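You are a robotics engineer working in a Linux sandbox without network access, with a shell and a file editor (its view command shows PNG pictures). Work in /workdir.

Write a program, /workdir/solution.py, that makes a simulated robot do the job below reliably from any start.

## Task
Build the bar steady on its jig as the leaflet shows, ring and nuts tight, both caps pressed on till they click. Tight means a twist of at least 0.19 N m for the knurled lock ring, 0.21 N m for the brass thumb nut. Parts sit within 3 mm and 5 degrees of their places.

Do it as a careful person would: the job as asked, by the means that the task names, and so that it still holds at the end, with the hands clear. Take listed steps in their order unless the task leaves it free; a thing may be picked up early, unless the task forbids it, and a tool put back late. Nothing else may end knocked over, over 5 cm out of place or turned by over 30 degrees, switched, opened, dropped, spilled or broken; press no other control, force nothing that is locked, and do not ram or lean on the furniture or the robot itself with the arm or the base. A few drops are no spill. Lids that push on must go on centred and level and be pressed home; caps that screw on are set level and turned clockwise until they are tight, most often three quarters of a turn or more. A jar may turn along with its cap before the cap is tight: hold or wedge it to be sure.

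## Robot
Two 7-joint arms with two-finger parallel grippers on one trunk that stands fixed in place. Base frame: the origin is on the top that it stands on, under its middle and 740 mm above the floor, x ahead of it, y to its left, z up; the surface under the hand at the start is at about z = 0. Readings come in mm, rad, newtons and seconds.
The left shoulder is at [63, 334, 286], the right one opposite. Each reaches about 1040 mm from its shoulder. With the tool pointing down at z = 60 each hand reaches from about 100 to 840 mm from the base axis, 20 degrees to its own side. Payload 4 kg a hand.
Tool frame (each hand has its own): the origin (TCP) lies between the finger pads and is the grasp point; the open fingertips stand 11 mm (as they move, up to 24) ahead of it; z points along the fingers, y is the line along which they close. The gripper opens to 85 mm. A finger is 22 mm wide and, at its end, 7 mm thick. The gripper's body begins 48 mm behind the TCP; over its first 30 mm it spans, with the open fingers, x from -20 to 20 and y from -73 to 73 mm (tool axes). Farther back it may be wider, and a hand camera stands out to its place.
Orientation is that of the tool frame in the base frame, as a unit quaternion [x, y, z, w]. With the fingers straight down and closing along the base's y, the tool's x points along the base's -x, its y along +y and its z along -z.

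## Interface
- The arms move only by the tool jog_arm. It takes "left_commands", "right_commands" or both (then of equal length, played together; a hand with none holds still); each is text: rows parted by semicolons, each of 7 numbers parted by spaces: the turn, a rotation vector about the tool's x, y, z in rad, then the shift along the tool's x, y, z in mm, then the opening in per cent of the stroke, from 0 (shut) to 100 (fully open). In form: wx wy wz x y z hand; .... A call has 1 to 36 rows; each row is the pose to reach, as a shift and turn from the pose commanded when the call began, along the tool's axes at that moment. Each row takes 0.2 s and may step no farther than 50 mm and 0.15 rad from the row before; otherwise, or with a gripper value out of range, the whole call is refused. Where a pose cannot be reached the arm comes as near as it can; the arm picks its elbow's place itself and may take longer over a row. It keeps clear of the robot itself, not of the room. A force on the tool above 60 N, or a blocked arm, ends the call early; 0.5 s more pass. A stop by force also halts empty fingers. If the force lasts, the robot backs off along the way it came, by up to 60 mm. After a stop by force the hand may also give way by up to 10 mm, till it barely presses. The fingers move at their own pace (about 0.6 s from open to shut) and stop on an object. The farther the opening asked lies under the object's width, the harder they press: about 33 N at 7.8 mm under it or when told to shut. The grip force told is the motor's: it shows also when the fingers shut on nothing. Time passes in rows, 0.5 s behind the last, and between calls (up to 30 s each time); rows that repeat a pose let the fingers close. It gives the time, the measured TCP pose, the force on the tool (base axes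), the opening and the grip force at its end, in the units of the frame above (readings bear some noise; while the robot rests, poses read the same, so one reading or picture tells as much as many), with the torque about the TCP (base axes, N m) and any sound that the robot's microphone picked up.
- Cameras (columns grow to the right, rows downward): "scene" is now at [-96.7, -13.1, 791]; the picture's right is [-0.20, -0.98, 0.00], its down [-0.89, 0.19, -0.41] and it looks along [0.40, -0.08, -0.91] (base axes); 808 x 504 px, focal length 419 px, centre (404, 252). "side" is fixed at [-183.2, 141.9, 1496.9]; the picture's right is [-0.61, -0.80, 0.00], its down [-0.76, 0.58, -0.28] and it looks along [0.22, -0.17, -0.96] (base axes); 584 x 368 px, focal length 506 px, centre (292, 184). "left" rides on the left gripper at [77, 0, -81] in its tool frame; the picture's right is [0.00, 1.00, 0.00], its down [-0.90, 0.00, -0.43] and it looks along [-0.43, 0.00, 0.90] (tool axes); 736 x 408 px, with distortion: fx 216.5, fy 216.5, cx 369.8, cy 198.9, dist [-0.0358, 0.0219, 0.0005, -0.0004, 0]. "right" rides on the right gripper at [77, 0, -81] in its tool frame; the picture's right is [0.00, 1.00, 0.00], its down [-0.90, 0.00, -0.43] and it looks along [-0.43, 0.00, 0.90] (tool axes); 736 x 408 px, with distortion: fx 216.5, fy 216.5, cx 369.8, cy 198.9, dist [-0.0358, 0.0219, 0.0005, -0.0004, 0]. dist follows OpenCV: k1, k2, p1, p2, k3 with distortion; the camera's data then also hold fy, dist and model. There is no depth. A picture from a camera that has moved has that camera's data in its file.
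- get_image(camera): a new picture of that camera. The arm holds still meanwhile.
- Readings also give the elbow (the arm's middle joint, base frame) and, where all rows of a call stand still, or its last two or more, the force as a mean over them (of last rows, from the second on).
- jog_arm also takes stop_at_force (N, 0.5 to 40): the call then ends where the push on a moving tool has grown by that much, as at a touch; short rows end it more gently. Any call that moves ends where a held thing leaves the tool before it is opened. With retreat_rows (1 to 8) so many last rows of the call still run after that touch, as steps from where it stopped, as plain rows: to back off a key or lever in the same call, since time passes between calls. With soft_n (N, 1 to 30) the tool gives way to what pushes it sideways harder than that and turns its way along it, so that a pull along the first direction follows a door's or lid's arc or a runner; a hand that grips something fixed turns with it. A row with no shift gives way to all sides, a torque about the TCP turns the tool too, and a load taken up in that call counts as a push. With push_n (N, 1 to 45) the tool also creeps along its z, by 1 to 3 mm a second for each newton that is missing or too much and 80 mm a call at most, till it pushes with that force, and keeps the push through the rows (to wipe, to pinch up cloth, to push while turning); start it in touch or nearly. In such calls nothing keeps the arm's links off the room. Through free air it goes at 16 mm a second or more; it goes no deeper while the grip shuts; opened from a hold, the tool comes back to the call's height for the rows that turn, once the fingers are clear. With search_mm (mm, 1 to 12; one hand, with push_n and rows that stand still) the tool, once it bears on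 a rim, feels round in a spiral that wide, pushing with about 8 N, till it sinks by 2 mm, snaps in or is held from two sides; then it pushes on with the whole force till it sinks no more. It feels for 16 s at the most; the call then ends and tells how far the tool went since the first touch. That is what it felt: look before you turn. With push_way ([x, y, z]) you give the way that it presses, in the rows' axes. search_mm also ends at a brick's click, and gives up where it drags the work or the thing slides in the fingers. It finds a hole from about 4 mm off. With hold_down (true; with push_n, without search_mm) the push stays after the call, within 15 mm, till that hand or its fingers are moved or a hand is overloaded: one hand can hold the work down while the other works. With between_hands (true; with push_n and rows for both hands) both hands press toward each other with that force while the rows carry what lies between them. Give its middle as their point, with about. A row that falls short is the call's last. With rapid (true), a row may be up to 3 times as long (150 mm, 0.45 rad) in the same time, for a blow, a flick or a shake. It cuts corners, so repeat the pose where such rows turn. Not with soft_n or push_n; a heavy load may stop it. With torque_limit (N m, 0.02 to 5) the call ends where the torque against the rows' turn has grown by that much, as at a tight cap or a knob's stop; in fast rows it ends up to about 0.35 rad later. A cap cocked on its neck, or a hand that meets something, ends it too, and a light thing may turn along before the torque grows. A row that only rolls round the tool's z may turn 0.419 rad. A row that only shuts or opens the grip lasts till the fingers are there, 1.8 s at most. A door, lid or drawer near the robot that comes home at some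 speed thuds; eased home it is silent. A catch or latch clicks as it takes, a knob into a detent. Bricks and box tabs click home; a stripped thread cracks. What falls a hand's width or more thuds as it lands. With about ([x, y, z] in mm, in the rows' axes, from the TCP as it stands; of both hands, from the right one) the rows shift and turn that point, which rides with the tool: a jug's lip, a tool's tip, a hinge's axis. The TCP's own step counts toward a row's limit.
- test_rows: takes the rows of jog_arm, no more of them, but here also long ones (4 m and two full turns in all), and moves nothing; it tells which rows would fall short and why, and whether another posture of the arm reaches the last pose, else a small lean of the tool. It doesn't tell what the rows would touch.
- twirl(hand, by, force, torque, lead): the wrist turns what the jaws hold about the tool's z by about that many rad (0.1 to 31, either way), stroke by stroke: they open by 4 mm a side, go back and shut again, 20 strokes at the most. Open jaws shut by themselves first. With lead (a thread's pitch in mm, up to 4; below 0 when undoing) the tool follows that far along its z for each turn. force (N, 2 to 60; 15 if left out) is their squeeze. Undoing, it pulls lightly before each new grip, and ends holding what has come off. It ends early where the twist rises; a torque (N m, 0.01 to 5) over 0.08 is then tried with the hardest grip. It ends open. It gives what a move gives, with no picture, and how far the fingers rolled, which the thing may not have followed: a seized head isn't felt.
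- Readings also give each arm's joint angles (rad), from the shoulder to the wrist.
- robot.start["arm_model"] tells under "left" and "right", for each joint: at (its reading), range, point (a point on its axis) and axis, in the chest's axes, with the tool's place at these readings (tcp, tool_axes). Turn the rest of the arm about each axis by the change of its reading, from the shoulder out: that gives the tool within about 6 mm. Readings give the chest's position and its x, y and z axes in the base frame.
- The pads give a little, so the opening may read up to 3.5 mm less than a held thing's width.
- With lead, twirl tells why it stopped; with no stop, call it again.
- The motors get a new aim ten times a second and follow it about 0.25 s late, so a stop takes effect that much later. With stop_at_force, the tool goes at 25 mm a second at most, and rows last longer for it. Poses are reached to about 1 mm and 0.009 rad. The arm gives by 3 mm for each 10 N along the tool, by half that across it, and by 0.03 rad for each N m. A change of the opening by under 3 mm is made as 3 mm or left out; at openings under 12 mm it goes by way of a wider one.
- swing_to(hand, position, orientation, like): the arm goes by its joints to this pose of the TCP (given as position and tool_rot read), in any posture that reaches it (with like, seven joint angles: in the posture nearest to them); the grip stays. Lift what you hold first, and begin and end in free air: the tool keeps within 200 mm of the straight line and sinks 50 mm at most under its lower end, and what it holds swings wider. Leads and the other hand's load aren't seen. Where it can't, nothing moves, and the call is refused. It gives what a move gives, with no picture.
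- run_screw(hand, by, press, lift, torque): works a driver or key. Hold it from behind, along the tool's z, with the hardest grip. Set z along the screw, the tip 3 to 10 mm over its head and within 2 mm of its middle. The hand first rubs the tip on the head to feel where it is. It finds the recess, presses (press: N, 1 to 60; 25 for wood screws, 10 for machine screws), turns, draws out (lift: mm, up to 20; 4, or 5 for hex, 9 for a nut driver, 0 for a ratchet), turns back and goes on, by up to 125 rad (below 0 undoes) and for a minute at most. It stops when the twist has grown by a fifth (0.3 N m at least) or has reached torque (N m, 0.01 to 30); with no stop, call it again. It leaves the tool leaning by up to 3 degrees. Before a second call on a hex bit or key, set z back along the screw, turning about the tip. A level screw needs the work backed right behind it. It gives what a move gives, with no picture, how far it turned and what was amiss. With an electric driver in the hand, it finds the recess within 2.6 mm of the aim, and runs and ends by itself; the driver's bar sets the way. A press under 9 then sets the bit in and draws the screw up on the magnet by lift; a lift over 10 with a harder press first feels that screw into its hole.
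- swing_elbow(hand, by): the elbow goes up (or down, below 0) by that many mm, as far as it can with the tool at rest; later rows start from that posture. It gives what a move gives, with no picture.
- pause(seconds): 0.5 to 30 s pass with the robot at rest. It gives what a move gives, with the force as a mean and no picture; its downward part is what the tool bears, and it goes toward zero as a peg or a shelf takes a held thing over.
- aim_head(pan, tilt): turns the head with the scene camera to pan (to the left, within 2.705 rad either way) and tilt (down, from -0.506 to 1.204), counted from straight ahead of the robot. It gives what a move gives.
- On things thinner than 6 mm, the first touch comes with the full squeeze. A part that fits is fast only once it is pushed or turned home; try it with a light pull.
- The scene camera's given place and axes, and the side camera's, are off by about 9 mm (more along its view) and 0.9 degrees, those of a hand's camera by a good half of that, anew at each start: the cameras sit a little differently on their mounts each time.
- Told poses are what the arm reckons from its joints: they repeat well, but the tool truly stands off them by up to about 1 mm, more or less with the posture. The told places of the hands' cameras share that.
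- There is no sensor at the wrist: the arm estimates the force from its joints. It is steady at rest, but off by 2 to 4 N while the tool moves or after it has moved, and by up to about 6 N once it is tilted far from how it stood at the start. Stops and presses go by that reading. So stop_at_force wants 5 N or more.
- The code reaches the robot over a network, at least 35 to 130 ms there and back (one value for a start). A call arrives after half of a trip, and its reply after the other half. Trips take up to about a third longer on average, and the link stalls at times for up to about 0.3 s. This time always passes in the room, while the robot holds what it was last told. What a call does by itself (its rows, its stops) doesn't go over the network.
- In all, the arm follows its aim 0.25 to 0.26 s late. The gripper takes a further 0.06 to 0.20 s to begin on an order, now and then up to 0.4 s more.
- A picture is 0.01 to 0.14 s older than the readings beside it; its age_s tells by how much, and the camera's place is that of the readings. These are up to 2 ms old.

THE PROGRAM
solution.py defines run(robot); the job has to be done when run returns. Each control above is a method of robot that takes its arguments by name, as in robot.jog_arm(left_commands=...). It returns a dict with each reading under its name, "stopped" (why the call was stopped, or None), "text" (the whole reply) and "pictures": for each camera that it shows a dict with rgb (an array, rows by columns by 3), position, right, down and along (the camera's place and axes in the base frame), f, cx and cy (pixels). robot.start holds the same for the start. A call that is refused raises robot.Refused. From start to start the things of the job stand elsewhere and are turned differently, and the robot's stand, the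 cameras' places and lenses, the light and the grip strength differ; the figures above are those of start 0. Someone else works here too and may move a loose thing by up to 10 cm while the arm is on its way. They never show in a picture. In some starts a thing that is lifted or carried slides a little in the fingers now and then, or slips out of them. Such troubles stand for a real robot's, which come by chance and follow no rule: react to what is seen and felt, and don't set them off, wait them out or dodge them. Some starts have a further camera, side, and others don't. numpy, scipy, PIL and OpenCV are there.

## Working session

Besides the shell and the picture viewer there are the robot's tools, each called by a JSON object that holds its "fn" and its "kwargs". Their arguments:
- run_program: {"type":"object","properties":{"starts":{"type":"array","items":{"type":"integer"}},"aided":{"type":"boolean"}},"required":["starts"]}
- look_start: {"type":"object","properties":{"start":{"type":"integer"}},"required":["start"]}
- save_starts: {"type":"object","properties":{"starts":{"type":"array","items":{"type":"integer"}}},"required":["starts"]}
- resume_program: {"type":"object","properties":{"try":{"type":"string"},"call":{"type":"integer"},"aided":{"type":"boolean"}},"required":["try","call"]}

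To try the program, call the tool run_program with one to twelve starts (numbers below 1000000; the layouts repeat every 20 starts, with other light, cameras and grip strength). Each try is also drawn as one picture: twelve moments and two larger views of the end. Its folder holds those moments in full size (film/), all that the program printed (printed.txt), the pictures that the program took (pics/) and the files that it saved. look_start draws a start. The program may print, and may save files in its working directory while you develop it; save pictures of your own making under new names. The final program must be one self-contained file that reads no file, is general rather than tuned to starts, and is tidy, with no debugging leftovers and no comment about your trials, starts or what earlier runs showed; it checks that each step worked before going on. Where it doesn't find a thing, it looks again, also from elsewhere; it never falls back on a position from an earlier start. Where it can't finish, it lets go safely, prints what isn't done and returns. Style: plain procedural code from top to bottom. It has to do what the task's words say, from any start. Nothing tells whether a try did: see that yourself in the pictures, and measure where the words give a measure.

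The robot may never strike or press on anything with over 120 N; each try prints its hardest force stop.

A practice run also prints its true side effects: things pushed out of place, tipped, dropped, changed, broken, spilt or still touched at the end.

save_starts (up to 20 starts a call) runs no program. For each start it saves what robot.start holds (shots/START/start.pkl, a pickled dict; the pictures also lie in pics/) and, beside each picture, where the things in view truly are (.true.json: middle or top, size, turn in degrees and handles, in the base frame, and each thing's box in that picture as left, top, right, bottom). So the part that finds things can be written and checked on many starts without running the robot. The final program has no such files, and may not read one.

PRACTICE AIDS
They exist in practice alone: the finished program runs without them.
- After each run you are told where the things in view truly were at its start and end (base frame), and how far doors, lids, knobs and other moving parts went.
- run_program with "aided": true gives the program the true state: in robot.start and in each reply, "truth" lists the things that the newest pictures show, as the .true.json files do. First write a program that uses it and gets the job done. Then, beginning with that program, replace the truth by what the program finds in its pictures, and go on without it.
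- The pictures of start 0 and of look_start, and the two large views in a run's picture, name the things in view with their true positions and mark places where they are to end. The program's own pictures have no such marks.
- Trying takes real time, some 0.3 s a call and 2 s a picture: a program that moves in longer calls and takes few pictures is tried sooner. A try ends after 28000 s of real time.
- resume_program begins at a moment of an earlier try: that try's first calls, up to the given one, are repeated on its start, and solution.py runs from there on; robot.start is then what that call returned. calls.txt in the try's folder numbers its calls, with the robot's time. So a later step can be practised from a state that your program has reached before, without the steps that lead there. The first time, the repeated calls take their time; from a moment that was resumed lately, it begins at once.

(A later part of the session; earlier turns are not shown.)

```bash
cd /workdir; cat src/p3_parts.py
```

```text
# ---------------------------------------------------------------- the parts
# A part's frame has its origin under its middle. The housing's x leads away from the grease lug.

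def drum(radius, high):
    """Balls that fill a round part."""
    size = min(radius, high / 2, 12) + 1
    count = int(7 * (radius + 1 - size) / size) + 1
    places = np.vstack([ring_points(radius + 1 - size, z, count) for z in np.unique([size - 1, high + 1 - size])])
    return with_radius(places, size)


def slab(radius, foot, top, start=0.0, end=0.0, heading=0.0):
    """The lower and the upper rim of a drum, or of a bar whose round ends lie at x = start and x = end."""
    rim = ring_points(radius, 0, 20) @ about_z(9).T
    rim[:, 0] += np.where(rim[:, 0] > 0, end, start)
    return (rim + [[foot * UP], [top * UP]]) @ about_z(heading).T


def halo(radius, high):
    """Points just round the picture of a round part whose x leads toward the camera."""
    points = ring_points(radius, 0, 16)
    return points + high * UP * (points[:, :1] < 0)


def rims(foot, high, *radii):
    """The edges of a round part: the circles on its top, and the foot of its outer wall."""
    return [arc(radius, high, high) for radius in radii] + [arc(radii[0], np.nan, foot)]


def kind_of_part(width, high, hold, colour, finish, body, stencil, outline, share,
                 holes=(), balls=None, period=0, boss=0, either_way=False):
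    """`hold` is the fingertips' height on the part and `share` how much of its outline shows as edges. `period` is
    the turn after which it looks the same (0: any), `boss` the height of its narrower lower end."""
    return SimpleNamespace(
        width=width, high=high, hold=hold, colour=colour, finish=np.array(finish), body=np.array(body),
        holes=np.reshape(holes, (-1, 2, 20, 3)), stencil=stencil, outline=np.vstack(outline), share=share,
        balls=drum(width / 2, high) if balls is None else balls, period=period, boss=boss, either_way=either_way,
        size=np.linalg.norm(np.array(body) - high / 2 * UP, axis=-1).max())


# How much a pixel counts with and without the part's colour, on its wall, its face and the wall of its hole.
PLAIN = [(1, -0.7), (1, -1), (1, -0.3)]
SHINY = [(0.6, -0.2), (1, -0.8), (0.3, 0)]
SEALED = [(0, 0), (1, -1), (0, 0)]

HOLES = grid([-40.6, -13.5, 13.5, 40.6], [0], [8])
ARM_EDGES = np.vstack([side((34, -13), (68, -13), 10, 10, 8), side((68, 13), (34, 13), 10, 10, 8),
                       arc(13, 10, 10, 70, 0, -90, 90)])
KINDS = {
    "sleeve": kind_of_part(
        width=25, high=70, hold=45, colour="bronze", finish=SHINY,
        body=[slab(16, 0, 4), slab(12.5, 4, 70)], holes=[slab(10, 0, 70)], balls=chain((0, 0, 10), (0, 0, 60), 15, 5),
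        stencil=[("brass", ring_points(11.2, 70)), ("dark", ring_points(6, 70, 6)), ("not bench", ring_points(14, 3)),
                 ("not blue", ring_points(14, 3)), ("bench", np.delete(halo(21, 0), range(5, 12), 0)),
                 ("bench", np.vstack([halo(17.5, 70)[5:12], grid([0], [-17.5, 17.5], [35, 52, 70])]))],
        outline=[arc(12.5, 70, 70), arc(10, 70, 70), arc(16, np.nan, 1.5)], share=0.7),
    "housing": kind_of_part(
        width=58.5, high=50, hold=28, colour="paint", finish=PLAIN, period=360,
        body=[*[slab(13, 0, 10, 0, 70, turn) for turn in ARM_HEADINGS], slab(7.5, 0, 10, -50), slab(29.3, 0, 50)],
        balls=np.vstack([drum(29.3, 50), [-48, 0, 5, 13],
                         *[chain(arm / 2, arm, 14, 4) for arm in three_times(STUD + 2 * UP)]]),
        stencil=[("paint", ring_points(26.5, 50)), ("blue", ring_points(26.5, 30)),
                 ("not bench", three_times(grid([45, 60, 75], [-7, 7], [10]))),
                 ("bench", three_times(grid([58, 72], [-24, 24], [5]))),
                 ("not bench", np.array([[-42, 0, 10], [-50, 0, 16]])),
                 ("bench", three_times(grid([-45, -55], [0], [10]))[2:]), ("nipple", grid([-50], [0], [14, 20]))],
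        outline=[arc(29.3, 50, 50), arc(23.7, 50, 50), *[turned(ARM_EDGES, turn) for turn in ARM_HEADINGS]],
        share=0.75),
    "bearing": kind_of_part(
        width=47, high=12, hold=5, colour="red", finish=SEALED, either_way=True,
        body=[slab(20.8, 0, 12)], holes=[slab(15.2, 0, 12)],
        stencil=[("red", ring_points(18, 12)), ("not red", ring_points(7, 12, 6)), ("bench", halo(29, 12))],
        outline=rims(0, 12, 23.5, 20.8, 15.2, 12.6), share=0.85),
    "spacer": kind_of_part(
        width=47, high=12, hold=5, colour="black", finish=PLAIN, either_way=True,
        body=[slab(23.5, 0, 12)], holes=[slab(19, 0, 12)],
        stencil=[("black", ring_points(21.2, 12)), ("bench", grid([0, 6], [-6, 6], [12])), ("bench", halo(28.5, 12))],
        outline=rims(0, 12, 23.5, 19) + [arc(23.5, 12, 0), arc(19, 0, 12)], share=0.6),
    "lock ring": kind_of_part(
        width=56, high=18, hold=4, colour="grey", finish=SHINY, boss=6,
        body=[slab(17, 0, 6), slab(28, 6, 18)], holes=[slab(13, 0, 18)],
        stencil=[("steel", ring_points(24, 18)), ("steel", ring_points(17, 18)), ("bench", halo(33, 18))],
        outline=rims(6, 18, 28, 13), share=0.85),
    "link": kind_of_part(
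        width=25, high=8, hold=0.5, colour="paint", finish=PLAIN, period=180, either_way=True,
        body=[slab(12.5, 0, 8, -40.8, 40.8)], holes=[slab(4.35, 0, 8, x, x) for x in HOLES[:, 0]],
        balls=grid(np.linspace(-47, 47, 11), [-6.5, 6.5], [1.5], [6.5]),
        stencil=[("paint", grid([-27, 0, 27], [0], [8])), ("paint", grid([-45, -20, 20, 45], [-8.5, 8.5], [8])),
                 ("dot", HOLES), ("not blue", grid([-40, -20, 0, 20, 40], [-20, 20], [4])),
                 ("not blue", grid([-62, 62], [-5, 5], [4]))],
        outline=[side((-40, -12.5), (40, -12.5), 8, 8, 14), side((40, 12.5), (-40, 12.5), 8, 8, 14),
                 arc(12.5, 8, 8, 40.8, 0, -90, 90), arc(12.5, 8, 8, -40.8, 0, 90, 270),
                 *[arc(4.35, 8, 8, x) for x in HOLES[:, 0]]], share=0.9),
    "nut": kind_of_part(
        width=28, high=16, hold=3, colour="bronze", finish=SHINY, boss=5,
        body=[slab(8.5, 0, 5), slab(14, 5, 16)], holes=[slab(4.2, 0, 16)],
        stencil=[("brass", ring_points(9.5, 16)), ("dot", ring_points(1, 16, 4)), ("bench", halo(19, 16))],
        outline=rims(5, 16, 14, 4.2), share=0.8),
    "red cap": kind_of_part(
        width=14, high=15, hold=5, colour="red", finish=PLAIN, body=[slab(7, 0, 15)],
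        stencil=[("red", ring_points(3.5, 15, 6)), ("red", ring_points(3.5, 7, 6)), ("bench", halo(12, 15))],
        outline=rims(0, 15, 7), share=0.75),
    "yellow cap": kind_of_part(
        width=27, high=20, hold=10, colour="bronze", finish=PLAIN, boss=8, body=[slab(9.8, 0, 8), slab(13.4, 8, 20)],
        stencil=[("yellow", ring_points(9.5, 20)), ("not dot", ring_points(1, 20, 4)), ("bench", halo(18.5, 20))],
        outline=rims(8, 20, 13.4), share=0.75),
}


def thing_at(kind, pose, lean=0.0, doubt=0.0, stray=False):
    """A part in the room. Its top has tipped toward its heading by `lean`; a stray one lies as it fell."""
    return SimpleNamespace(kind=kind, pose=np.array(pose, float), lean=lean, doubt=doubt, stray=stray)


def axes_of(thing):
    return about_z(thing.pose[3]) @ about([0, np.radians(thing.lean), 0])


def points_of(thing, points):
    return points @ axes_of(thing).T + thing.pose[:3]


def balls_of(thing):
    balls = KINDS[thing.kind].balls
    return np.column_stack([points_of(thing, balls[:, :3]), balls[:, 3]])


def waist_of(thing):
    """The middle of the part's widest piece."""
    return points_of(thing, (KINDS[thing.kind].boss + KINDS[thing.kind].high) / 2 * UP)


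def foot_of(thing):
    return points_of(thing, KINDS[thing.kind].body)[..., 2].min()


def apart(place, second):
    """The level distance between two places or poses."""
    return np.linalg.norm(place[..., :2] - second[..., :2], axis=-1)


def clouds_of(thing):
    """Clouds of points that outline a part."""
    part = KINDS[thing.kind]
    if thing.kind == "link":
        return [points_of(thing, grid([-55, 55], [-14, 14], [0, 9]))]
    clouds = [np.vstack([ring_points(part.width / 2 + 3, z) for z in (0, part.high + 1)])]
    if thing.kind == "housing":
        clouds += [grid([20, 85], [-15, 15], [0, 14]) @ about_z(heading).T for heading in ARM_HEADINGS]
    return [points_of(thing, cloud) for cloud in clouds]


def all_clouds(things):
    return [cloud for thing in things for cloud in clouds_of(thing)]


def things_balls(but=None):
    """The balls of all that is known to stand on the bench and on the jig."""
    things = [balls_of(thing) for thing in job.loose + job.built if thing is not but]
    return np.vstack([job.rest, balls_at(job.jig, JIG_BALLS), *things])


def overlap(thing, second):
    return gap_between(balls_of(thing), balls_of(second)) < 0


def forget(thing):
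    job.loose = [old for old in job.loose if old is not thing]


# ---------------------------------------------------------------- fitting parts to pictures

PATCH = 110


def evidence_in(view, kind):
    """For each pixel, how far it speaks for and against a part being there. Glare and what may hide it say little."""
    colour = view.layers[KINDS[kind].colour]
    against = (1 - colour) * (1 - 0.7 * view.layers["white"]) * (1 - 0.6 * (view.built | ~view.clear))
    known = view.free & view.clear if KINDS[kind].colour in ("black", "grey") else view.free
    return np.dstack([colour, against]).astype(np.float32) * known[..., None]


def patch_of(view, kind, middle, radius):
    """The evidence for a part in a square of the picture round a place."""
    centre = project(view, middle)
    scale = PATCH / 2 / np.abs(project(view, as_clouds(np.array([[*middle, radius]]))[0]) - centre).max()
    warp = np.column_stack([scale * np.eye(2), PATCH / 2 - scale * centre])
    evidence = cv2.warpAffine(evidence_in(view, kind), warp, (PATCH, PATCH)).reshape(-1, 2)
    return SimpleNamespace(view=view, scale=scale, offset=warp[:, 2], evidence=evidence)


def silhouettes(patch, kind, origins, axes):
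    """Drawings of a part in some attitudes: 1 on its wall, 2 on its face, 3 on the wall of a hole."""
    part = KINDS[kind]
    points = np.einsum("nij,prkj->nprki", axes, np.concatenate([part.body, part.holes])) + origins[:, None, None, None]
    pixels = np.clip(16 * (project(patch.view, points) * patch.scale + patch.offset), -2e4, 2e4).astype(np.int32)
    from_above = ((patch.view.place - origins) * axes[:, :, 2]).sum(1) > part.high / 2
    drawings = np.zeros((len(origins), PATCH, PATCH), np.uint8)
    for drawing, slabs, near in zip(drawings, pixels, from_above.astype(int)):
        for piece in slabs[:len(part.body)][::2 * near - 1]:
            cv2.fillConvexPoly(drawing, cv2.convexHull(piece.reshape(-1, 2)), 1, shift=4)
            cv2.fillConvexPoly(drawing, piece[near], 2, shift=4)
        for hole in slabs[len(part.body):]:
            cv2.fillConvexPoly(drawing, hole[near], 3, shift=4)
            area, through = cv2.intersectConvexConvex(*np.float32(hole))
            if area > 0:
                cv2.fillConvexPoly(drawing, np.int32(through), 0, shift=4)
    return drawings.reshape(len(origins), -1)


def cover(patches, kind, origins, axes):
    """How well a part in each of some attitudes accounts for its colour in the patches: 1 at best."""
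    score = np.zeros(len(origins))
    for patch in patches:
        drawings = silhouettes(patch, kind, origins, axes)
        for label, weights in enumerate(KINDS[kind].finish, 1):
            score += (drawings == label).astype(np.float32) @ (patch.evidence @ np.float32(weights))
    return score / (1 + sum(patch.evidence[:, 0].sum() for patch in patches))


def climb(score, spread, rounds=8):
    """The values within about `spread` of zero that score best, and their score: each round varies the best so far."""
    spread = np.array(spread, float)
    values = job.chance.uniform(-1, 1, (80, len(spread))) * spread * (np.arange(80) > 0)[:, None]
    scores = score(values)
    for k in range(1, rounds + 1):
        best = np.argsort(-scores)[:8]
        varied = np.repeat(values[best], 5, 0) + job.chance.normal(0, 0.5, (40, len(spread))) * spread * 0.02 ** (k / rounds)
        values, scores = np.vstack([values[best], varied]), np.concatenate([scores[best], score(varied)])
    return values[np.argsort(-scores)[:4]].mean(0), scores.max()


def fit_part(view, kind, pose, reach=7):
    """An upright part fitted near a pose, by its silhouette and then by its edges, and the share of those that show."""
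    part = KINDS[kind]
    patch = patch_of(view, kind, pose[:3] + part.high / 2 * UP, part.size + reach + 2)
    (x, y, turn), _ = climb(lambda tries: cover([patch], kind, pose[:3] + tries * [1, 1, 0], about_z(pose[3] + tries[:, 2])),
                            (reach, reach, 8 * bool(part.period)))
    return fit_pose(view, part.outline, pose + [x, y, 0, turn], (2, 2, 1e-3, 0.3 if part.period else 1e-3), (2, 1.5, 1.5))


def on_level(view, kind, pose, level):
    """The pose on another level in which a part's top shows at the same place in the picture."""
    sight = pose[:3] + KINDS[kind].high * UP - view.place
    return pose + [*sight * (level - pose[2]) / sight[2], 0]


def find_parts(view, spots):
    """The upright parts that a picture shows on some spots of the bench, the likeliest first."""
    found, kept = [], []
    toward = np.degrees(np.arctan2(*(view.place - spots)[:, 1::-1].T))
    for kind, part in KINDS.items():
        levels = (REST_HIGH, 0.0) if kind == "link" else (0.0,)
        poses = np.column_stack([spots + np.mean(levels) * UP, toward])
        if part.period:
            sample = [("paint", np.array([8 * UP]))] if kind == "link" else part.stencil[:1]
            poses = poses[likeness(view, sample, poses) > 0.5]
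            poses = (poses[:, None] + grid([0], [0], [0], np.arange(0, part.period, 7.5))).reshape(-1, 4)
        scores = likeness(view, part.stencil, poses)
        for _ in range(5):
            if not len(scores) or scores.max() < 0.65:
                break
            pose, score = best_pose(view, part.stencil, poses[[scores.argmax()]], 3, 7.5 * bool(part.period))
            if score > 0.84:
                fits = [fit_part(view, kind, on_level(view, kind, pose, level)) for level in levels]
                fitted, share = max(fits, key=lambda fit: fit[1])
                found.append(thing_at(kind, fitted, doubt=4 * (1 - score) + 2 * max(part.share - share, 0)))
            scores[apart(poses, pose) < 30] = 0
    for thing in sorted(found, key=lambda thing: thing.doubt):
        if thing.doubt < 0.7 and not any(overlap(thing, better) for better in kept):
            kept.append(thing)
    return kept


def level_at(places):
    """The height of the bench or the jig's plate under some places."""
    x, y, _ = np.moveaxis(into_frame(job.jig, places), -1, 0)
    return PLATE_TOP * ((x > PLATE_X[0]) & (x < PLATE_X[1]) & (np.abs(y) < PLATE_Y[1]))


def carve(views, kind, near):
    """The place near another where the most room shows in a part's colour from all views."""
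    steps = np.arange(-60, 61, 4)
    cells = grid(near[0] + steps, near[1] + steps, np.arange(2, 111, 4))
    coloured = np.ones(len(cells))
    for view in views:
        pro, con = evidence_in(view, kind)[pixels_of(view, cells)].T
        coloured *= pro + 0.3 * (1 - pro - con)
    coloured *= ramp(apart(cells, near), 150, 0) * ramp(cells[:, 2], 300, 0)
    amount = ndimage.gaussian_filter(coloured.reshape(len(steps), len(steps), -1), KINDS[kind].size / 5, mode="constant")
    core = (np.linalg.norm(cells - cells[amount.argmax()], axis=1) < KINDS[kind].size + 6) * (coloured ** 2 + 1e-9)
    return core @ cells / core.sum()


def fit_anyhow(views, kind, near, toward=None):
    """A part in the attitude that suits some views best, and how well. Its top may be known to lean `toward` a side."""
    part, middle = KINDS[kind], carve(views, kind, near)
    patches = [patch_of(view, kind, middle, part.size + 12) for view in views]

    def score(middles, axes):
        origins = middles - part.high / 2 * axes[:, :, 2]
        above = origins[:, 2] + (axes[:, 2] @ part.body.reshape(-1, 3).T).min(1) - level_at(middles)
        merit = cover(patches, kind, origins, axes) - 0.02 * np.maximum(-above, 0) - 0.004 * np.clip(above, 0, 8)
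        return merit if toward is None else merit + 0.1 * np.minimum(axes[:, :, 2] @ toward, 0)

    def refined(middle, axes, shift, turn):
        values, merit = climb(lambda tries: score(middle + tries[:, :3], about(tries[:, 3:]) @ axes),
                              [shift] * 3 + [turn] * 3, 12)
        return merit, middle + values[:3], about(values[3:]) @ axes

    if part.period:
        starts = about_z(np.arange(0, part.period, 15))
    else:
        headings, leans = np.vstack([grid([0], [0, 180]), grid(np.arange(0, 360, 30), [45, 90, 135])]).T
        starts = about_z(headings) @ about(np.multiply.outer(np.radians(leans), [0, 1, 0]))
    starts = starts[np.argsort(-score(np.tile(middle, (len(starts), 1)), starts))[:4]]
    _, middle, axes = max((refined(middle, axes, 9, 0.4) for axes in starts), key=lambda fit: fit[0])
    twins = [about_z(turn) for turn in ARM_HEADINGS] if kind == "housing" else [np.eye(3), np.diag([1, -1, -1])]
    merit, middle, axes = max((refined(middle, axes @ twin, 4, 0.2) for twin in twins), key=lambda fit: fit[0])
    return as_thing(kind, middle, axes), merit


def as_thing(kind, middle, axes):
    """A stray part from its middle and its axes; one that is nearly upright or upside down is taken to be so."""
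    part = KINDS[kind]
    if part.either_way and axes[2, 2] < 0:
        axes = axes * [1, -1, -1]
    if part.period:
        way = axes[:, 0] * (-1 if kind == "link" and axes[2, 0] > 0 else 1)
        lean = np.degrees(np.arcsin(-way[2])) * (kind == "link")
    else:
        way, lean = axes[:, 2], np.degrees(np.arccos(np.clip(axes[2, 2], -1, 1)))
    lean = 0.0 if lean < (4 if kind == "link" else 12) else 180.0 if lean > 160 else lean
    thing = thing_at(kind, [*middle, np.degrees(np.arctan2(way[1], way[0]))], lean, stray=True)
    thing.pose[:3] -= part.high / 2 * axes_of(thing)[:, 2]
    above = foot_of(thing) - level_at(middle)
    thing.pose[2] -= above * (above < 3)
    return thing


# ---------------------------------------------------------------- holds

def holds_on(hand, thing, things, headings=None, tilts=(0,), play=PLAY):
    """The ways in which a hand can come to a part and hold it across its axis, the easiest first.

    Tilted fingers are set a little aside, so that they reach far down the part while their lower corner stays clear.
    """
    part, waist = KINDS[thing.kind], waist_of(thing)
    if headings is None:
        headings = thing.pose[3] + np.arange(0, 360, 180 if thing.kind == "link" or 0 < thing.lean < 180 else 15)
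    headings, tilts = grid(headings, tilts).T
    axes, slant = pointing_down(headings, tilts), np.sin(np.radians(tilts))[:, None]
    floor = foot_of(thing) - 5 * (thing.kind == "link" and thing.pose[2] > PLATE_TOP + 1)
    height = np.maximum(waist[2] - 7 if thing.lean else thing.pose[2] + part.hold,
                        floor + 1.5 + (11 - 7 * np.abs(slant)) * np.abs(slant))
    places = waist * [1, 1, 0] + height * UP + 7 * slant * axes[:, :, 0] - fingertip(part.width) * axes[:, :, 2]
    joints, ok = inverse(hand, np.vstack([places, places - BACK * axes[:, :, 2]]), np.vstack([axes, axes]))
    near, far = np.split(joints, 2)
    ok = np.all(np.split(ok, 2), 0) & (np.abs(near - far).max(1) < 1.0)
    holds = []
    for k in np.flatnonzero(ok):
        gap = clearance(hand, np.linspace(near[k], far[k], 6), hand_balls(part.width + play), things).min()
        tried = sum(hand == by and np.linalg.norm(places[k] - place) < 30 and np.abs(axes[k] - turn).max() < 0.5
                    for by, place, turn in job.failed)
        cost = (abs(tilts[k]) / 10 + (tilts[k] < 0) + 4 * ramp(gap, 20, 0) + 2 * ramp(abs(near[k, 5]), 0.25, 0.05)
                + 0.2 * abs(near[k, 6] - joints_now(hand)[6]) + 2 * ramp(abs(near[k, 6]), 2.4, 3)
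                + 3 * ramp(abs(near[k, 0]), 1.6, 2.4) + 8 * tried)
        if gap > 0:
            holds.append(SimpleNamespace(hand=hand, place=places[k], axes=axes[k], heading=headings[k], tilt=tilts[k],
                                         play=play, roll=near[k, 6], cost=cost))
    return sorted(holds, key=lambda hold: hold.cost)


def righting(hold, thing):
    """How a change of the tool's tilt can bring a held part nearest to upright in a way in which it rests.

    Returns the tilt at which to set it down, the lean that it then has, and its heading from the tool's.
    """
    turn = wrapped(thing.pose[3] - hold.heading) if thing.lean < 180 else 180.0 * (hold.tilt >= 0)
    for lean in (0, 90, 180):
        tilt = hold.tilt + (thing.lean - lean) * (1 if abs(turn) < 90 else -1)
        if TILT_RANGE[0] - 10 <= tilt <= TILT_RANGE[1] + 10:
            return np.clip(tilt, *TILT_RANGE), lean, turn
```

```bash
cd /workdir; cat src/p5_look.py
```

```text
# ---------------------------------------------------------------- looking

BENCH = np.stack(np.meshgrid(np.arange(*BENCH_X, 4), np.arange(*BENCH_Y, 4), 0, indexing="ij"), -1)[:, :, 0]


def roomy(hand, places, axes, margin):
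    """Which of some tool poses the hand can take with room to spare."""
    joints, ok = inverse(hand, places, axes)
    return ok & (clearance(hand, joints, hand_balls(STROKE), things_balls()) > margin)


def parking_place(hand):
    """A folded pose on an arm's own side, as far from the jig and the other arm as the room allows."""
    bearings = np.arange(-165, 166, 15)
    places, axes = round_base(hand, bearings, 250, 400), pointing_down(bearings)
    sectors = ndimage.label(roomy(hand, places, axes, 30))[0]
    if not sectors.any():
        raise Trouble(f"there is no room to put the {hand} arm away")
    bearing = np.degrees(joints_now(hand)[0]) * job.arms[hand].axes[0, 2]
    near = sectors[np.where(sectors > 0, np.abs(bearings - bearing), np.inf).argmin()]
    away = sum(np.linalg.norm(places - place, axis=1) for place in (job.jig[:3], job.arms[other(hand)].points[0]))
    best = np.where(sectors == near, away, 0).argmax()
    return places[best], axes[best]


def park(hand):
    if not job.parked[hand]:
        job.parking[hand] = job.parking.get(hand) or parking_place(hand)
        swing(hand, *job.parking[hand])
        job.parked[hand], job.idle[hand] = True, arm_now(hand)


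def go(hand, place, axes):
    """Brings a hand to a pose, with the other arm out of its way."""
    park(other(hand))
    job.parked[hand] = False
    swing(hand, place, axes)


def own_hand(hand):
    """Clouds of points that outline the fingers and the palm of a hand."""
    half, tip = width_now(hand) / 2, fingertip(width_now(hand))
    finger = np.vstack([grid([-12, 12], [half - 1, half + 9], [tip + 1, tip - 38]),
                        grid([-14, 14], [half + 18], [tip - 38])])
    knuckle = np.vstack([grid([-15, 15], [half - 1, half + 18], [tip - 34]),
                         grid([-20, 20], [0, 0.46 * half + 52], [-52])])
    clouds = [finger, knuckle, finger * [1, -1, 1], knuckle * [1, -1, 1], grid([-22, 22], [-45, 45], [-42, -52])]
    return [cloud @ axes_now(hand).T + place_now(hand) for cloud in clouds]


def picture(camera):
    view = view_of(job.robot.get_image(camera=camera)["pictures"][camera], job.fix[camera])
    add_plain_layers(view)
    return without(view, own_hand(camera)) if camera in HANDS else view


def bench_spots():
    return from_frame(job.jig, BENCH.reshape(-1, 3))


def leaflet_cloud():
    layers = [grid(np.linspace(z * np.tan(LEAFLET_LEAN), LEAFLET_DEEP, 6), np.linspace(-1, 1, 9) * LEAFLET_HALF, [z])
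              for z in np.linspace(0, LEAFLET_HIGH, 6)]
    return from_frame(on_pose(job.jig, job.leaflet), np.vstack(layers))


def in_colour(view):
    """Adds to a view its colour layers, where the robot and the leaflet leave it clear, where the bench lies open,
    and which spots of the bench it shows."""
    bodies = np.vstack([MAST[:-5]] + [arm_now(hand)[:23] for hand in HANDS]) - [0, 0, 0, 6]
    view.clear = outside_of(view, [leaflet_cloud(), *as_clouds(bodies)])
    plate = ~outside_of(view, [from_frame(job.jig, grid(PLATE_X, PLATE_Y, [0, PLATE_TOP]))]) & view.free
    view.built = ~outside_of(view, all_clouds(job.built))
    view.open = view.clear & ~plate & ~view.built
    view.range = min(2.7 * view.f, max(1.6 * view.place[2], 260))
    pixel = pixels_of(view, bench_spots() + 8 * UP)
    view.shown = view.open[pixel] & (np.linalg.norm(bench_spots() - view.place, axis=1) < view.range)
    green = view.shown & (view.layers["green"][pixel] > 0.5)
    add_colour_layers(view, np.median(view.rgb[pixel][green] if green.sum() > 50 else view.rgb.reshape(-1, 3), 0),
                      plate & view.clear & ~view.built)
    return view


def look(camera):
    """Takes a picture, and brings what is known of the bench and its loose parts up to date with it."""
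    view = in_colour(picture(camera))
    shown = view.shown.reshape(BENCH.shape[:2])
    taken = shown & (view.layers["not bench"][pixels_of(view, bench_spots() + 8 * UP)] > 0.45).reshape(shown.shape)
    spots = bench_spots()[(ndimage.maximum_filter(shown, 7) & ndimage.maximum_filter(taken, 11)).ravel()]
    view.found = find_parts(view, spots[level_at(spots) == 0])

    def is_outdated(thing):
        in_view = (view.open[pixels_of(view, as_clouds(balls_of(thing)).reshape(-1, 3))].all()
                   and np.linalg.norm(thing.pose[:3] - view.place) < 0.9 * view.range)
        return in_view or any(overlap(thing, new) or (new.kind == thing.kind and apart(new.pose, thing.pose) < 35)
                              for new in view.found)

    job.loose = view.found + [thing for thing in job.loose if not is_outdated(thing)]
    job.bare[shown], job.unseen[ndimage.minimum_filter(shown, 9)] = ~taken[shown], False
    return view


def outlooks(hand, target, count, tilts, distances, margin):
    """Tool poses, as unlike each other as can be, from which a hand's camera sees a place."""
    headings, tilts, distances = grid(np.arange(0, 360, 30), tilts, distances).T
    axes = pointing_down(headings, tilts)
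    places = target - 25 * axes[:, :, 0] - distances[:, None] * axes[:, :, 2]
    rolls = inverse(hand, places, axes)[0][:, 6]
    ok = np.flatnonzero(roomy(hand, places, axes, margin) & (np.abs(rolls) < 2.6))
    traits = np.column_stack([axes[:, :2, 1], tilts / 50, distances / 130])
    chosen = list(ok[:1])
    while len(chosen) < min(count, len(ok)):
        chosen.append(ok[np.linalg.norm(traits[ok, None] - traits[chosen], axis=2).min(1).argmax()])
    return [(hand, places[k], axes[k]) for k in sorted(chosen, key=lambda k: rolls[k])]


def outlooks_on(target, count):
    """Close outlooks on a place from several sides, for the hand that gets the widest round of them."""
    def merit(poses):
        sides = np.array([axes[:, 1] for _, _, axes in poses])
        return sides.var(0).sum() + 0.15 * (not job.parked[poses[0][0]]) if poses else -1

    for tilts, distances in (([-25, -5], [75]), ([-25, -5, 20, 40], [75, 140])):
        poses = max((outlooks(hand, target, count, tilts, distances, 20) for hand in HANDS), key=merit)
        if len(poses) == count:
            break
    return poses


def unexplained(view, kind):
    """A view without the known things that might be taken for a part."""
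    alike = [thing for thing in job.built if KINDS[thing.kind].colour == KINDS[kind].colour and thing.kind != "bearing"]
    marks = as_clouds(balls_at(job.jig, JIG_MARKS.get(KINDS[kind].colour, np.zeros((0, 4)))))
    return without(view, [*all_clouds(job.loose + alike), *marks, leaflet_cloud()])


def suspects_in(view, kind, near):
    """The places, the nearest first, where a picture shows about as much of a part's colour as the part has."""
    spots, size = bench_spots(), KINDS[kind].size
    spots[:, 2] = level_at(spots) + 8
    coloured = evidence_in(unexplained(view, kind), kind)[pixels_of(view, spots)][:, 0] > 0.5
    coloured &= np.linalg.norm(spots - view.place, axis=1) < 1.3 * view.range
    blobs = ndimage.label(ndimage.maximum_filter(coloured.reshape(BENCH.shape[:2]), 3))[0].ravel() * coloured
    areas = 16 * np.bincount(blobs) / size ** 2
    places = [spots[blobs == k].mean(0) for k in np.flatnonzero((areas > 0.25) & (areas < 8)) if k]
    return sorted(places, key=lambda place: apart(place, near))


def examine(kind, place, toward=None):
    """Looks at a place from several sides. Returns the part that lies there, however it lies, or None."""
    views = []
    for hand, tool_place, axes in outlooks_on(place, 3):
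        with suppress(Trouble):
            go(hand, tool_place, axes)
            views.append(unexplained(in_colour(picture(hand)), kind))
    thing, merit = fit_anyhow(views, kind, place, toward) if views else (None, 0)
    trace("examine", kind, near=place, pose=thing.pose if thing else 0, lean=thing.lean if thing else 0, merit=merit)
    return thing if merit > 0.3 else None


def next_part(camera, kind, known, near):
    """Looks for one more part of a kind than those at the places `known`; one that was dropped may lie anyhow."""
    view = look(camera)
    for thing in sorted(view.found, key=lambda thing: apart(thing.pose, near)):
        if thing.kind == kind and all(apart(thing.pose, place) > 20 for place in known):
            return thing
    for place in suspects_in(view, kind, near)[:3] if kind in job.dropped else []:
        if all(apart(place, old) > 25 for old in job.examined):
            job.examined.append(place)
            thing = examine(kind, place)
            if thing:
                job.loose.append(thing)
                return thing


def look_from_above(kind, known, near):
    """Looks the bench over with the scene camera, both arms being out of the way."""
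    found = []
    for pan in (-1.0, 1.0, 0.0):
        for hand in HANDS:
            park(hand)
        noted(job.robot.aim_head(pan=pan, tilt=1.15))
        found.append(next_part("scene", kind, known, near))
        if found[-1] and kind in job.dropped:
            break
    return next(filter(None, found), None)


def look_round(kind, place):
    """Looks for a part that was lost at a place: first from close by, then from above."""
    known, job.examined = [thing.pose for thing in job.loose if thing.kind == kind], []
    for hand, tool_place, axes in outlooks_on(place * [1, 1, 0] + 70 * UP, 2):
        with suppress(Trouble):
            go(hand, tool_place, axes)
            thing = next_part(hand, kind, known, place)
            if thing:
                return thing
    return look_from_above(kind, known, place)


def look_for(kind):
    """Looks from above, and then with the hands wherever the bench has not been seen, till a part of a kind shows."""
    job.unseen, job.examined = np.ones(BENCH.shape[:2], bool), []
    look_from_above(kind, [], job.jig)
    bearings, radii, turns = grid(np.arange(-160, 161, 20), [210, 330, 450, 570], [0, 180]).T
    axes, poses, spots = pointing_down(bearings + turns), [], bench_spots()
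    for hand in HANDS:
        places = round_base(hand, bearings, radii[:, None], 230)
        poses += [(hand, places[k], axes[k]) for k in np.flatnonzero(roomy(hand, places, axes, 30))]
    in_sight = np.array([(np.abs((spots - place) @ turn[:, :2] - [30, 0]) < [130, 230]).all(1) for _, place, turn in poses])
    likely = ramp(apart(spots, job.jig), 700, 300) * (room_gap(with_radius(spots + 40 * UP, 0)) > 10)
    for _ in range(18):
        if any(thing.kind == kind for thing in job.loose):
            return
        best = (in_sight @ (likely * (job.unseen.ravel() + 0.03))).argmax()
        likely[in_sight[best]] *= 0.4
        with suppress(Trouble):
            go(*poses[best])
            next_part(poses[best][0], kind, [], poses[best][1])
    job.dropped.add(kind)
    raise Trouble(f"no {kind} is to be seen", 5)


def find_workplace():
    """Finds the jig and the leaflet with the scene camera."""
    for pan in (None, 0.0, 0.5, -0.5, 1.0, -1.0):
        if pan is not None:
            noted(job.robot.aim_head(pan=pan, tilt=1.1))
        view = picture("scene")
        jig, score = find_jig(view)
        if score > 0.6:
            job.leaflet, job.jig = find_leaflet(view, jig)[0], jig * [1, 1, 0, 1]
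            return
    raise Trouble("the jig is not to be seen")


def calibrate():
    """Measures on the jig how each camera sits on its mount, and where the jig stands."""
    fits = []
    for hand in HANDS:
        park(other(hand))
        views, poses = [], []
        for _, place, axes in outlooks(hand, job.jig[:3], 5, [-20, 0, 20], [130, 210], 35):
            with suppress(Trouble):
                go(hand, place, axes)
                view = picture(hand)
                pose, score = find_jig(view, job.jig)
                if score > 0.5:
                    views.append(view)
                    poses.append(pose)
        if views:
            job.fix[hand], pose, share = fit_camera(views, poses)
            fits.append((len(views) * share, pose))
    if not fits:
        raise Trouble("neither hand's camera gets to see the jig")
    job.jig = max(fits, key=lambda fit: fit[0])[1]
    for hand in HANDS:
        park(hand)
    view = picture("scene")
    pose, score = find_jig(view, job.jig)
    if score > 0.6:
        job.fix["scene"] = fit_camera([view], [pose], job.jig)[0]
```

```bash
cd /workdir; cat src/p6_fetch.py
```

```text
# ---------------------------------------------------------------- fetching
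# `job.held` is the part in the fingers, in the tool's frame. `job.low` is a hand that is down among the things,
# with the place that it came from. `job.astray` is the place where a part was last had before a mishap.

def note_hold(hold, thing):
    hand, balls = hold.hand, balls_of(thing)
    tilt, lean, turn = righting(hold, thing)
    balls[:, :3] = (balls[:, :3] - place_now(hand)) @ axes_now(hand)
    job.held = SimpleNamespace(kind=thing.kind, hand=hand, origin=(thing.pose[:3] - place_now(hand)) @ axes_now(hand),
                               axes=axes_now(hand).T @ axes_of(thing), balls=balls, tilt=tilt, lean=lean, turn=turn)
    job.held.origin[1] = 0
    forget(thing)


def held_pose():
    """The pose of the held part while it is upright."""
    hand = job.held.hand
    return np.array([*place_now(hand) + axes_now(hand) @ job.held.origin, heading_of(axes_now(hand)) + job.held.turn])


def has_hold(hand, kind):
    return -3.5 < width_now(hand) - KINDS[kind].width < 2


def be_sure_of_hold():
    if not has_hold(job.held.hand, job.held.kind):
        raise Trouble(f"the {job.held.kind} slipped out of the fingers")


def let_go(hand, play):
    set_opening(hand, width_now(hand) + play)
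    job.held = None


def draw_back(place=None):
    """Takes the hand that is low back to where it came from, or to a place on the way there."""
    hand, came_from = job.low
    for _ in range(3):
        if not move(hand, came_from if place is None else place, axes_now(hand))["stopped"] or job.held:
            break
    if job.held:
        be_sure_of_hold()
    job.low = None


def feel_to(hand, place, axes):
    """Moves the tool to a place, or until it bears on something; returns how far it stays from the place."""
    left = np.linalg.norm(place - place_now(hand))
    while True:
        stopped = move(hand, place, axes, step=5, stop_at_force=7)["stopped"]
        before, left = left, np.linalg.norm(place - place_now(hand))
        if not stopped or left < 1.5 or before - left < 1.5 or "left the tool" in stopped:
            return left


def shift_in_fingers(view, kind, pose, way, across, least, most):
    """How far along a way from a pose a held part sits, and how well the edges bear that out."""
    outline, turn = KINDS[kind].outline, about_z(pose[3])
    start = sharpest(view, outline, turn, pose[:3] + np.arange(least, most, 0.5)[:, None] * way)
    (along, _), share = fit_outline(outline, lambda trial: [(view, turn, start + trial @ [way, across])],
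                                    (0, 0), (2, 1), (2, 1.5))
    return (start - pose[:3]) @ way + along, share


def seen_again(hand, thing):
    """A part as a hand's camera shows it now: found near its place, or else fitted to the edges there."""
    view = look(hand)
    forget(thing)
    alike = [new for new in view.found if new.kind == thing.kind and apart(new.pose, thing.pose) < 40]
    if alike:
        return min(alike, key=lambda new: apart(new.pose, thing.pose))
    pose, share = fit_part(view, thing.kind, thing.pose)
    new = thing_at(thing.kind, pose, doubt=0.7)
    if share < 0.85 * KINDS[thing.kind].share or any(overlap(new, found) for found in view.found):
        job.astray = thing.pose[:3] if thing.kind in job.dropped else None
        raise Trouble(f"the {thing.kind} is not where it was seen")
    job.loose.append(new)
    return new


def come_close(hold, thing):
    """Brings a hand before a part and looks at it from there. Returns the hold and the part as now seen."""
    for _ in range(3):
        go(hold.hand, hold.place - BACK * hold.axes[:, 2], hold.axes)
        if thing.stray:
            return hold, thing
        new, period = seen_again(hold.hand, thing), KINDS[thing.kind].period
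        turn = wrapped(new.pose[3] - thing.pose[3], period) if period else 0
        holds = holds_on(hold.hand, new, things_balls(new), [hold.heading + turn], [hold.tilt], hold.play)
        if not holds:
            raise Trouble(f"there is no room to take the {thing.kind} from this side")
        if np.linalg.norm(holds[0].place - hold.place) < 15 and abs(turn) < 10:
            return holds[0], new
        hold, thing = holds[0], new
    raise Trouble(f"the {thing.kind} does not stay where it is seen")


def is_upside_down(hold, thing):
    """Feels whether a part's narrow end is on top."""
    part = KINDS[thing.kind]
    if feel_to(hold.hand, hold.place + (part.high - 3 - part.hold) * UP, hold.axes) > 1.5:
        return False
    set_opening(hold.hand, 0)
    width = width_now(hold.hand)
    set_opening(hold.hand, part.width + hold.play)
    trace("top", thing.kind, width=width)
    return 0.4 * part.width < width < part.width - 4


def close_on(hold, thing):
    """Feels down to a part and shuts the fingers on it. Returns the part as it sits there, or None if they miss it."""
    hand, kind = hold.hand, thing.kind
    if any(feel_to(hand, hold.place - short * hold.axes[:, 2], hold.axes) > 3 for short in (6, 0)):
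        return None
    set_opening(hand, 0)
    if thing.stray or not has_hold(hand, kind):
        return thing if abs(width_now(hand) - KINDS[kind].width) < 3.5 else None
    if hold.tilt:
        return thing
    ahead, across, _ = about_z(hold.heading).T
    pose = thing.pose + [*across * (across @ (place_now(hand) - thing.pose[:3])), 0]
    shift, share = shift_in_fingers(picture(hand), kind, pose, ahead, across, -8, 8)
    trace("grip", kind, shift=shift, share=share)
    return thing_at(kind, pose + [*shift * ahead, 0]) if abs(shift) < 3.5 else None


def pick_up(hold, thing):
    hand, kind, part = hold.hand, thing.kind, KINDS[thing.kind]
    job.failed.append((hand, hold.place, hold.axes))
    hold, thing = come_close(hold, thing)
    set_opening(hand, part.width + hold.play)
    if not can_move(hand, hold.place, hold.axes):
        raise Trouble(f"the {hand} hand does not reach the {kind}")
    back = -hold.axes[:, 2]
    move(hand, hold.place + 75 * back, hold.axes)
    job.low = hand, hold.place + BACK * back
    if kind in job.dropped and part.boss and not (hold.tilt or thing.stray) and is_upside_down(hold, thing):
        thing.pose[2], thing.lean, thing.stray = part.high, 180.0, True
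        raise Trouble(f"the {kind} lies upside down")
    gripped = close_on(hold, thing)
    if gripped is None:
        set_opening(hand, part.width + hold.play)
        draw_back()
        if thing.stray:
            forget(thing)
            job.astray = waist_of(thing)
        else:
            look(hand)
        raise Trouble(f"the fingers did not close on the middle of the {kind}")
    job.failed.pop()
    forget(thing)
    note_hold(hold, gripped)
    if kind == "link" and thing.pose[2] == REST_HIGH:
        job.rest = np.vstack([job.rest, balls_of(thing) - [0, 0, 8, 0]])
    draw_back(with_room(hand, hold.place + min(LIFT / back[2], BACK) * back, job.low[1], hold.axes))


def ways_to_take(thing, hands=HANDS, tilts=TILTS):
    """The holds on a part, with the fingers opened less where it is hemmed in."""
    for play in (PLAY, PLAY / 2):
        holds = [hold for hand in hands for hold in holds_on(hand, thing, things_balls(thing), tilts=tilts, play=play)]
        if holds:
            break
    return holds


def free_spot(takers):
    """Where on the bare bench the held part can be set down: the part as it will lie, and the hold there.

    One of `takers` has to be able to take it from above there, or some hand to bring it nearer to upright.
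    """
    held, part, things = job.held, KINDS[job.held.kind], things_balls()
    room = 4 * ndimage.distance_transform_edt(np.pad(ndimage.median_filter(job.bare, 3), 1))[1:-1, 1:-1]
    spots, rooms = from_frame(job.jig, BENCH[::6, ::6].reshape(-1, 3)), room[::6, ::6].ravel()
    reach = np.max([np.abs(apart(spots, job.arms[hand].points[0]) - 460) for hand in (held.hand, takers[0])], 0)
    merit = (np.minimum(rooms - part.size, 70) - 0.4 * np.maximum(reach - 120, 0)
             - 0.03 * apart(spots, job.jig) - 0.05 * apart(spots, place_now(held.hand)))

    def has_room(thing):
        balls = balls_of(thing)
        cells = np.clip((into_frame(job.jig, balls[:, :3]) - BENCH[0, 0])[:, :2] / 4, 0, np.array(room.shape) - 1)
        return (room[tuple(cells.astype(int).T)] > balls[:, 3] + 12).all() and gap_between(balls, things) > 15

    def is_handy(thing):
        if thing.lean:
            return any(righting(hold, thing)[1] < thing.lean for hold in ways_to_take(thing))
        return any(holds_on(hand, thing, things) for hand in takers)

    spots = spots[[k for k in np.argsort(-merit) if rooms[k] > part.width / 2 + 20]]
    for _ in range(80):
        if not len(spots):
            break
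        standing = thing_at(held.kind, [*spots[0], 0])
        for hold in holds_on(held.hand, standing, things, np.arange(0, 360, 30), [held.tilt]):
            thing = thing_at(held.kind, [*spots[0], hold.heading + held.turn], held.lean, stray=bool(held.lean))
            thing.pose[:3] += spots[0] - [*waist_of(thing)[:2], foot_of(thing)]
            if has_room(thing) and is_handy(thing):
                return thing, hold
        spots = spots[apart(spots, spots[0]) > 30]
    raise Trouble(f"there is no free spot for the {held.kind}")


def set_down(takers):
    """Sets the held part on a free spot of the bench, as upright as the wrist can turn it."""
    held, hand, part = job.held, job.held.hand, KINDS[job.held.kind]
    thing, hold = free_spot(takers)
    body, waist = ((points @ held.axes.T + held.origin) @ hold.axes.T
                   for points in (part.body, (part.boss + part.high) / 2 * UP))
    place, back = (waist_of(thing) - waist) * [1, 1, 0] - body[..., 2].min() * UP, -hold.axes[:, 2]
    go(hand, with_room(hand, place + min(LIFT / back[2], BACK) * back, place + BACK * back, hold.axes), hold.axes)
    job.low = hand, place + BACK * back
    move(hand, place + 25 * UP, hold.axes)
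    be_sure_of_hold()
    feel_to(hand, place - 5 * UP, hold.axes)
    let_go(hand, PLAY)
    draw_back()
    if thing.lean:
        job.astray = waist_of(thing)
        thing = examine(thing.kind, waist_of(thing), axes_of(thing)[:, 2])
        if not thing:
            raise Trouble(f"the {held.kind} did not stay where it was laid")
    job.loose, job.astray = job.loose + [thing], None


def fetch(kind, seat, placings):
    """Ends with a part of a kind held from above, in a way that suits one of the holds `placings` at its seat.

    A part that can't be taken so where it lies is first carried to a free spot, and stood up by quarter turns.
    """
    period, takers = KINDS[kind].period, list(dict.fromkeys(hold.hand for hold in placings))

    def cost(hold, thing):
        if thing.stray:
            tilt, lean, _ = righting(hold, thing)
            return hold.cost + lean / 6 + abs(tilt) / 15 - 100, False
        suits = [placing.cost for placing in placings if placing.hand == hold.hand and not hold.tilt
                 and (period < 360 or abs(wrapped(placing.heading - seat[3] - hold.heading + thing.pose[3])) < 5)]
        return hold.cost + 2 * thing.doubt + min(suits + [placings[0].cost + 6]), bool(suits)

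    for _ in range(6):
        if not any(thing.kind == kind for thing in job.loose):
            look_for(kind)
        options = [(*cost(hold, thing), hold, thing) for thing in job.loose if thing.kind == kind
                   for hold in ways_to_take(thing)]
        if not options:
            job.loose = [thing for thing in job.loose if thing.kind != kind]
            raise Trouble(f"neither hand can take the {kind} where it lies", 3)
        _, suits, hold, thing = min(options, key=lambda option: option[0])
        pick_up(hold, thing)
        if suits:
            return
        set_down(takers)
    raise Trouble(f"no hand gets a hold on the {kind} that suits its place", 3)
```

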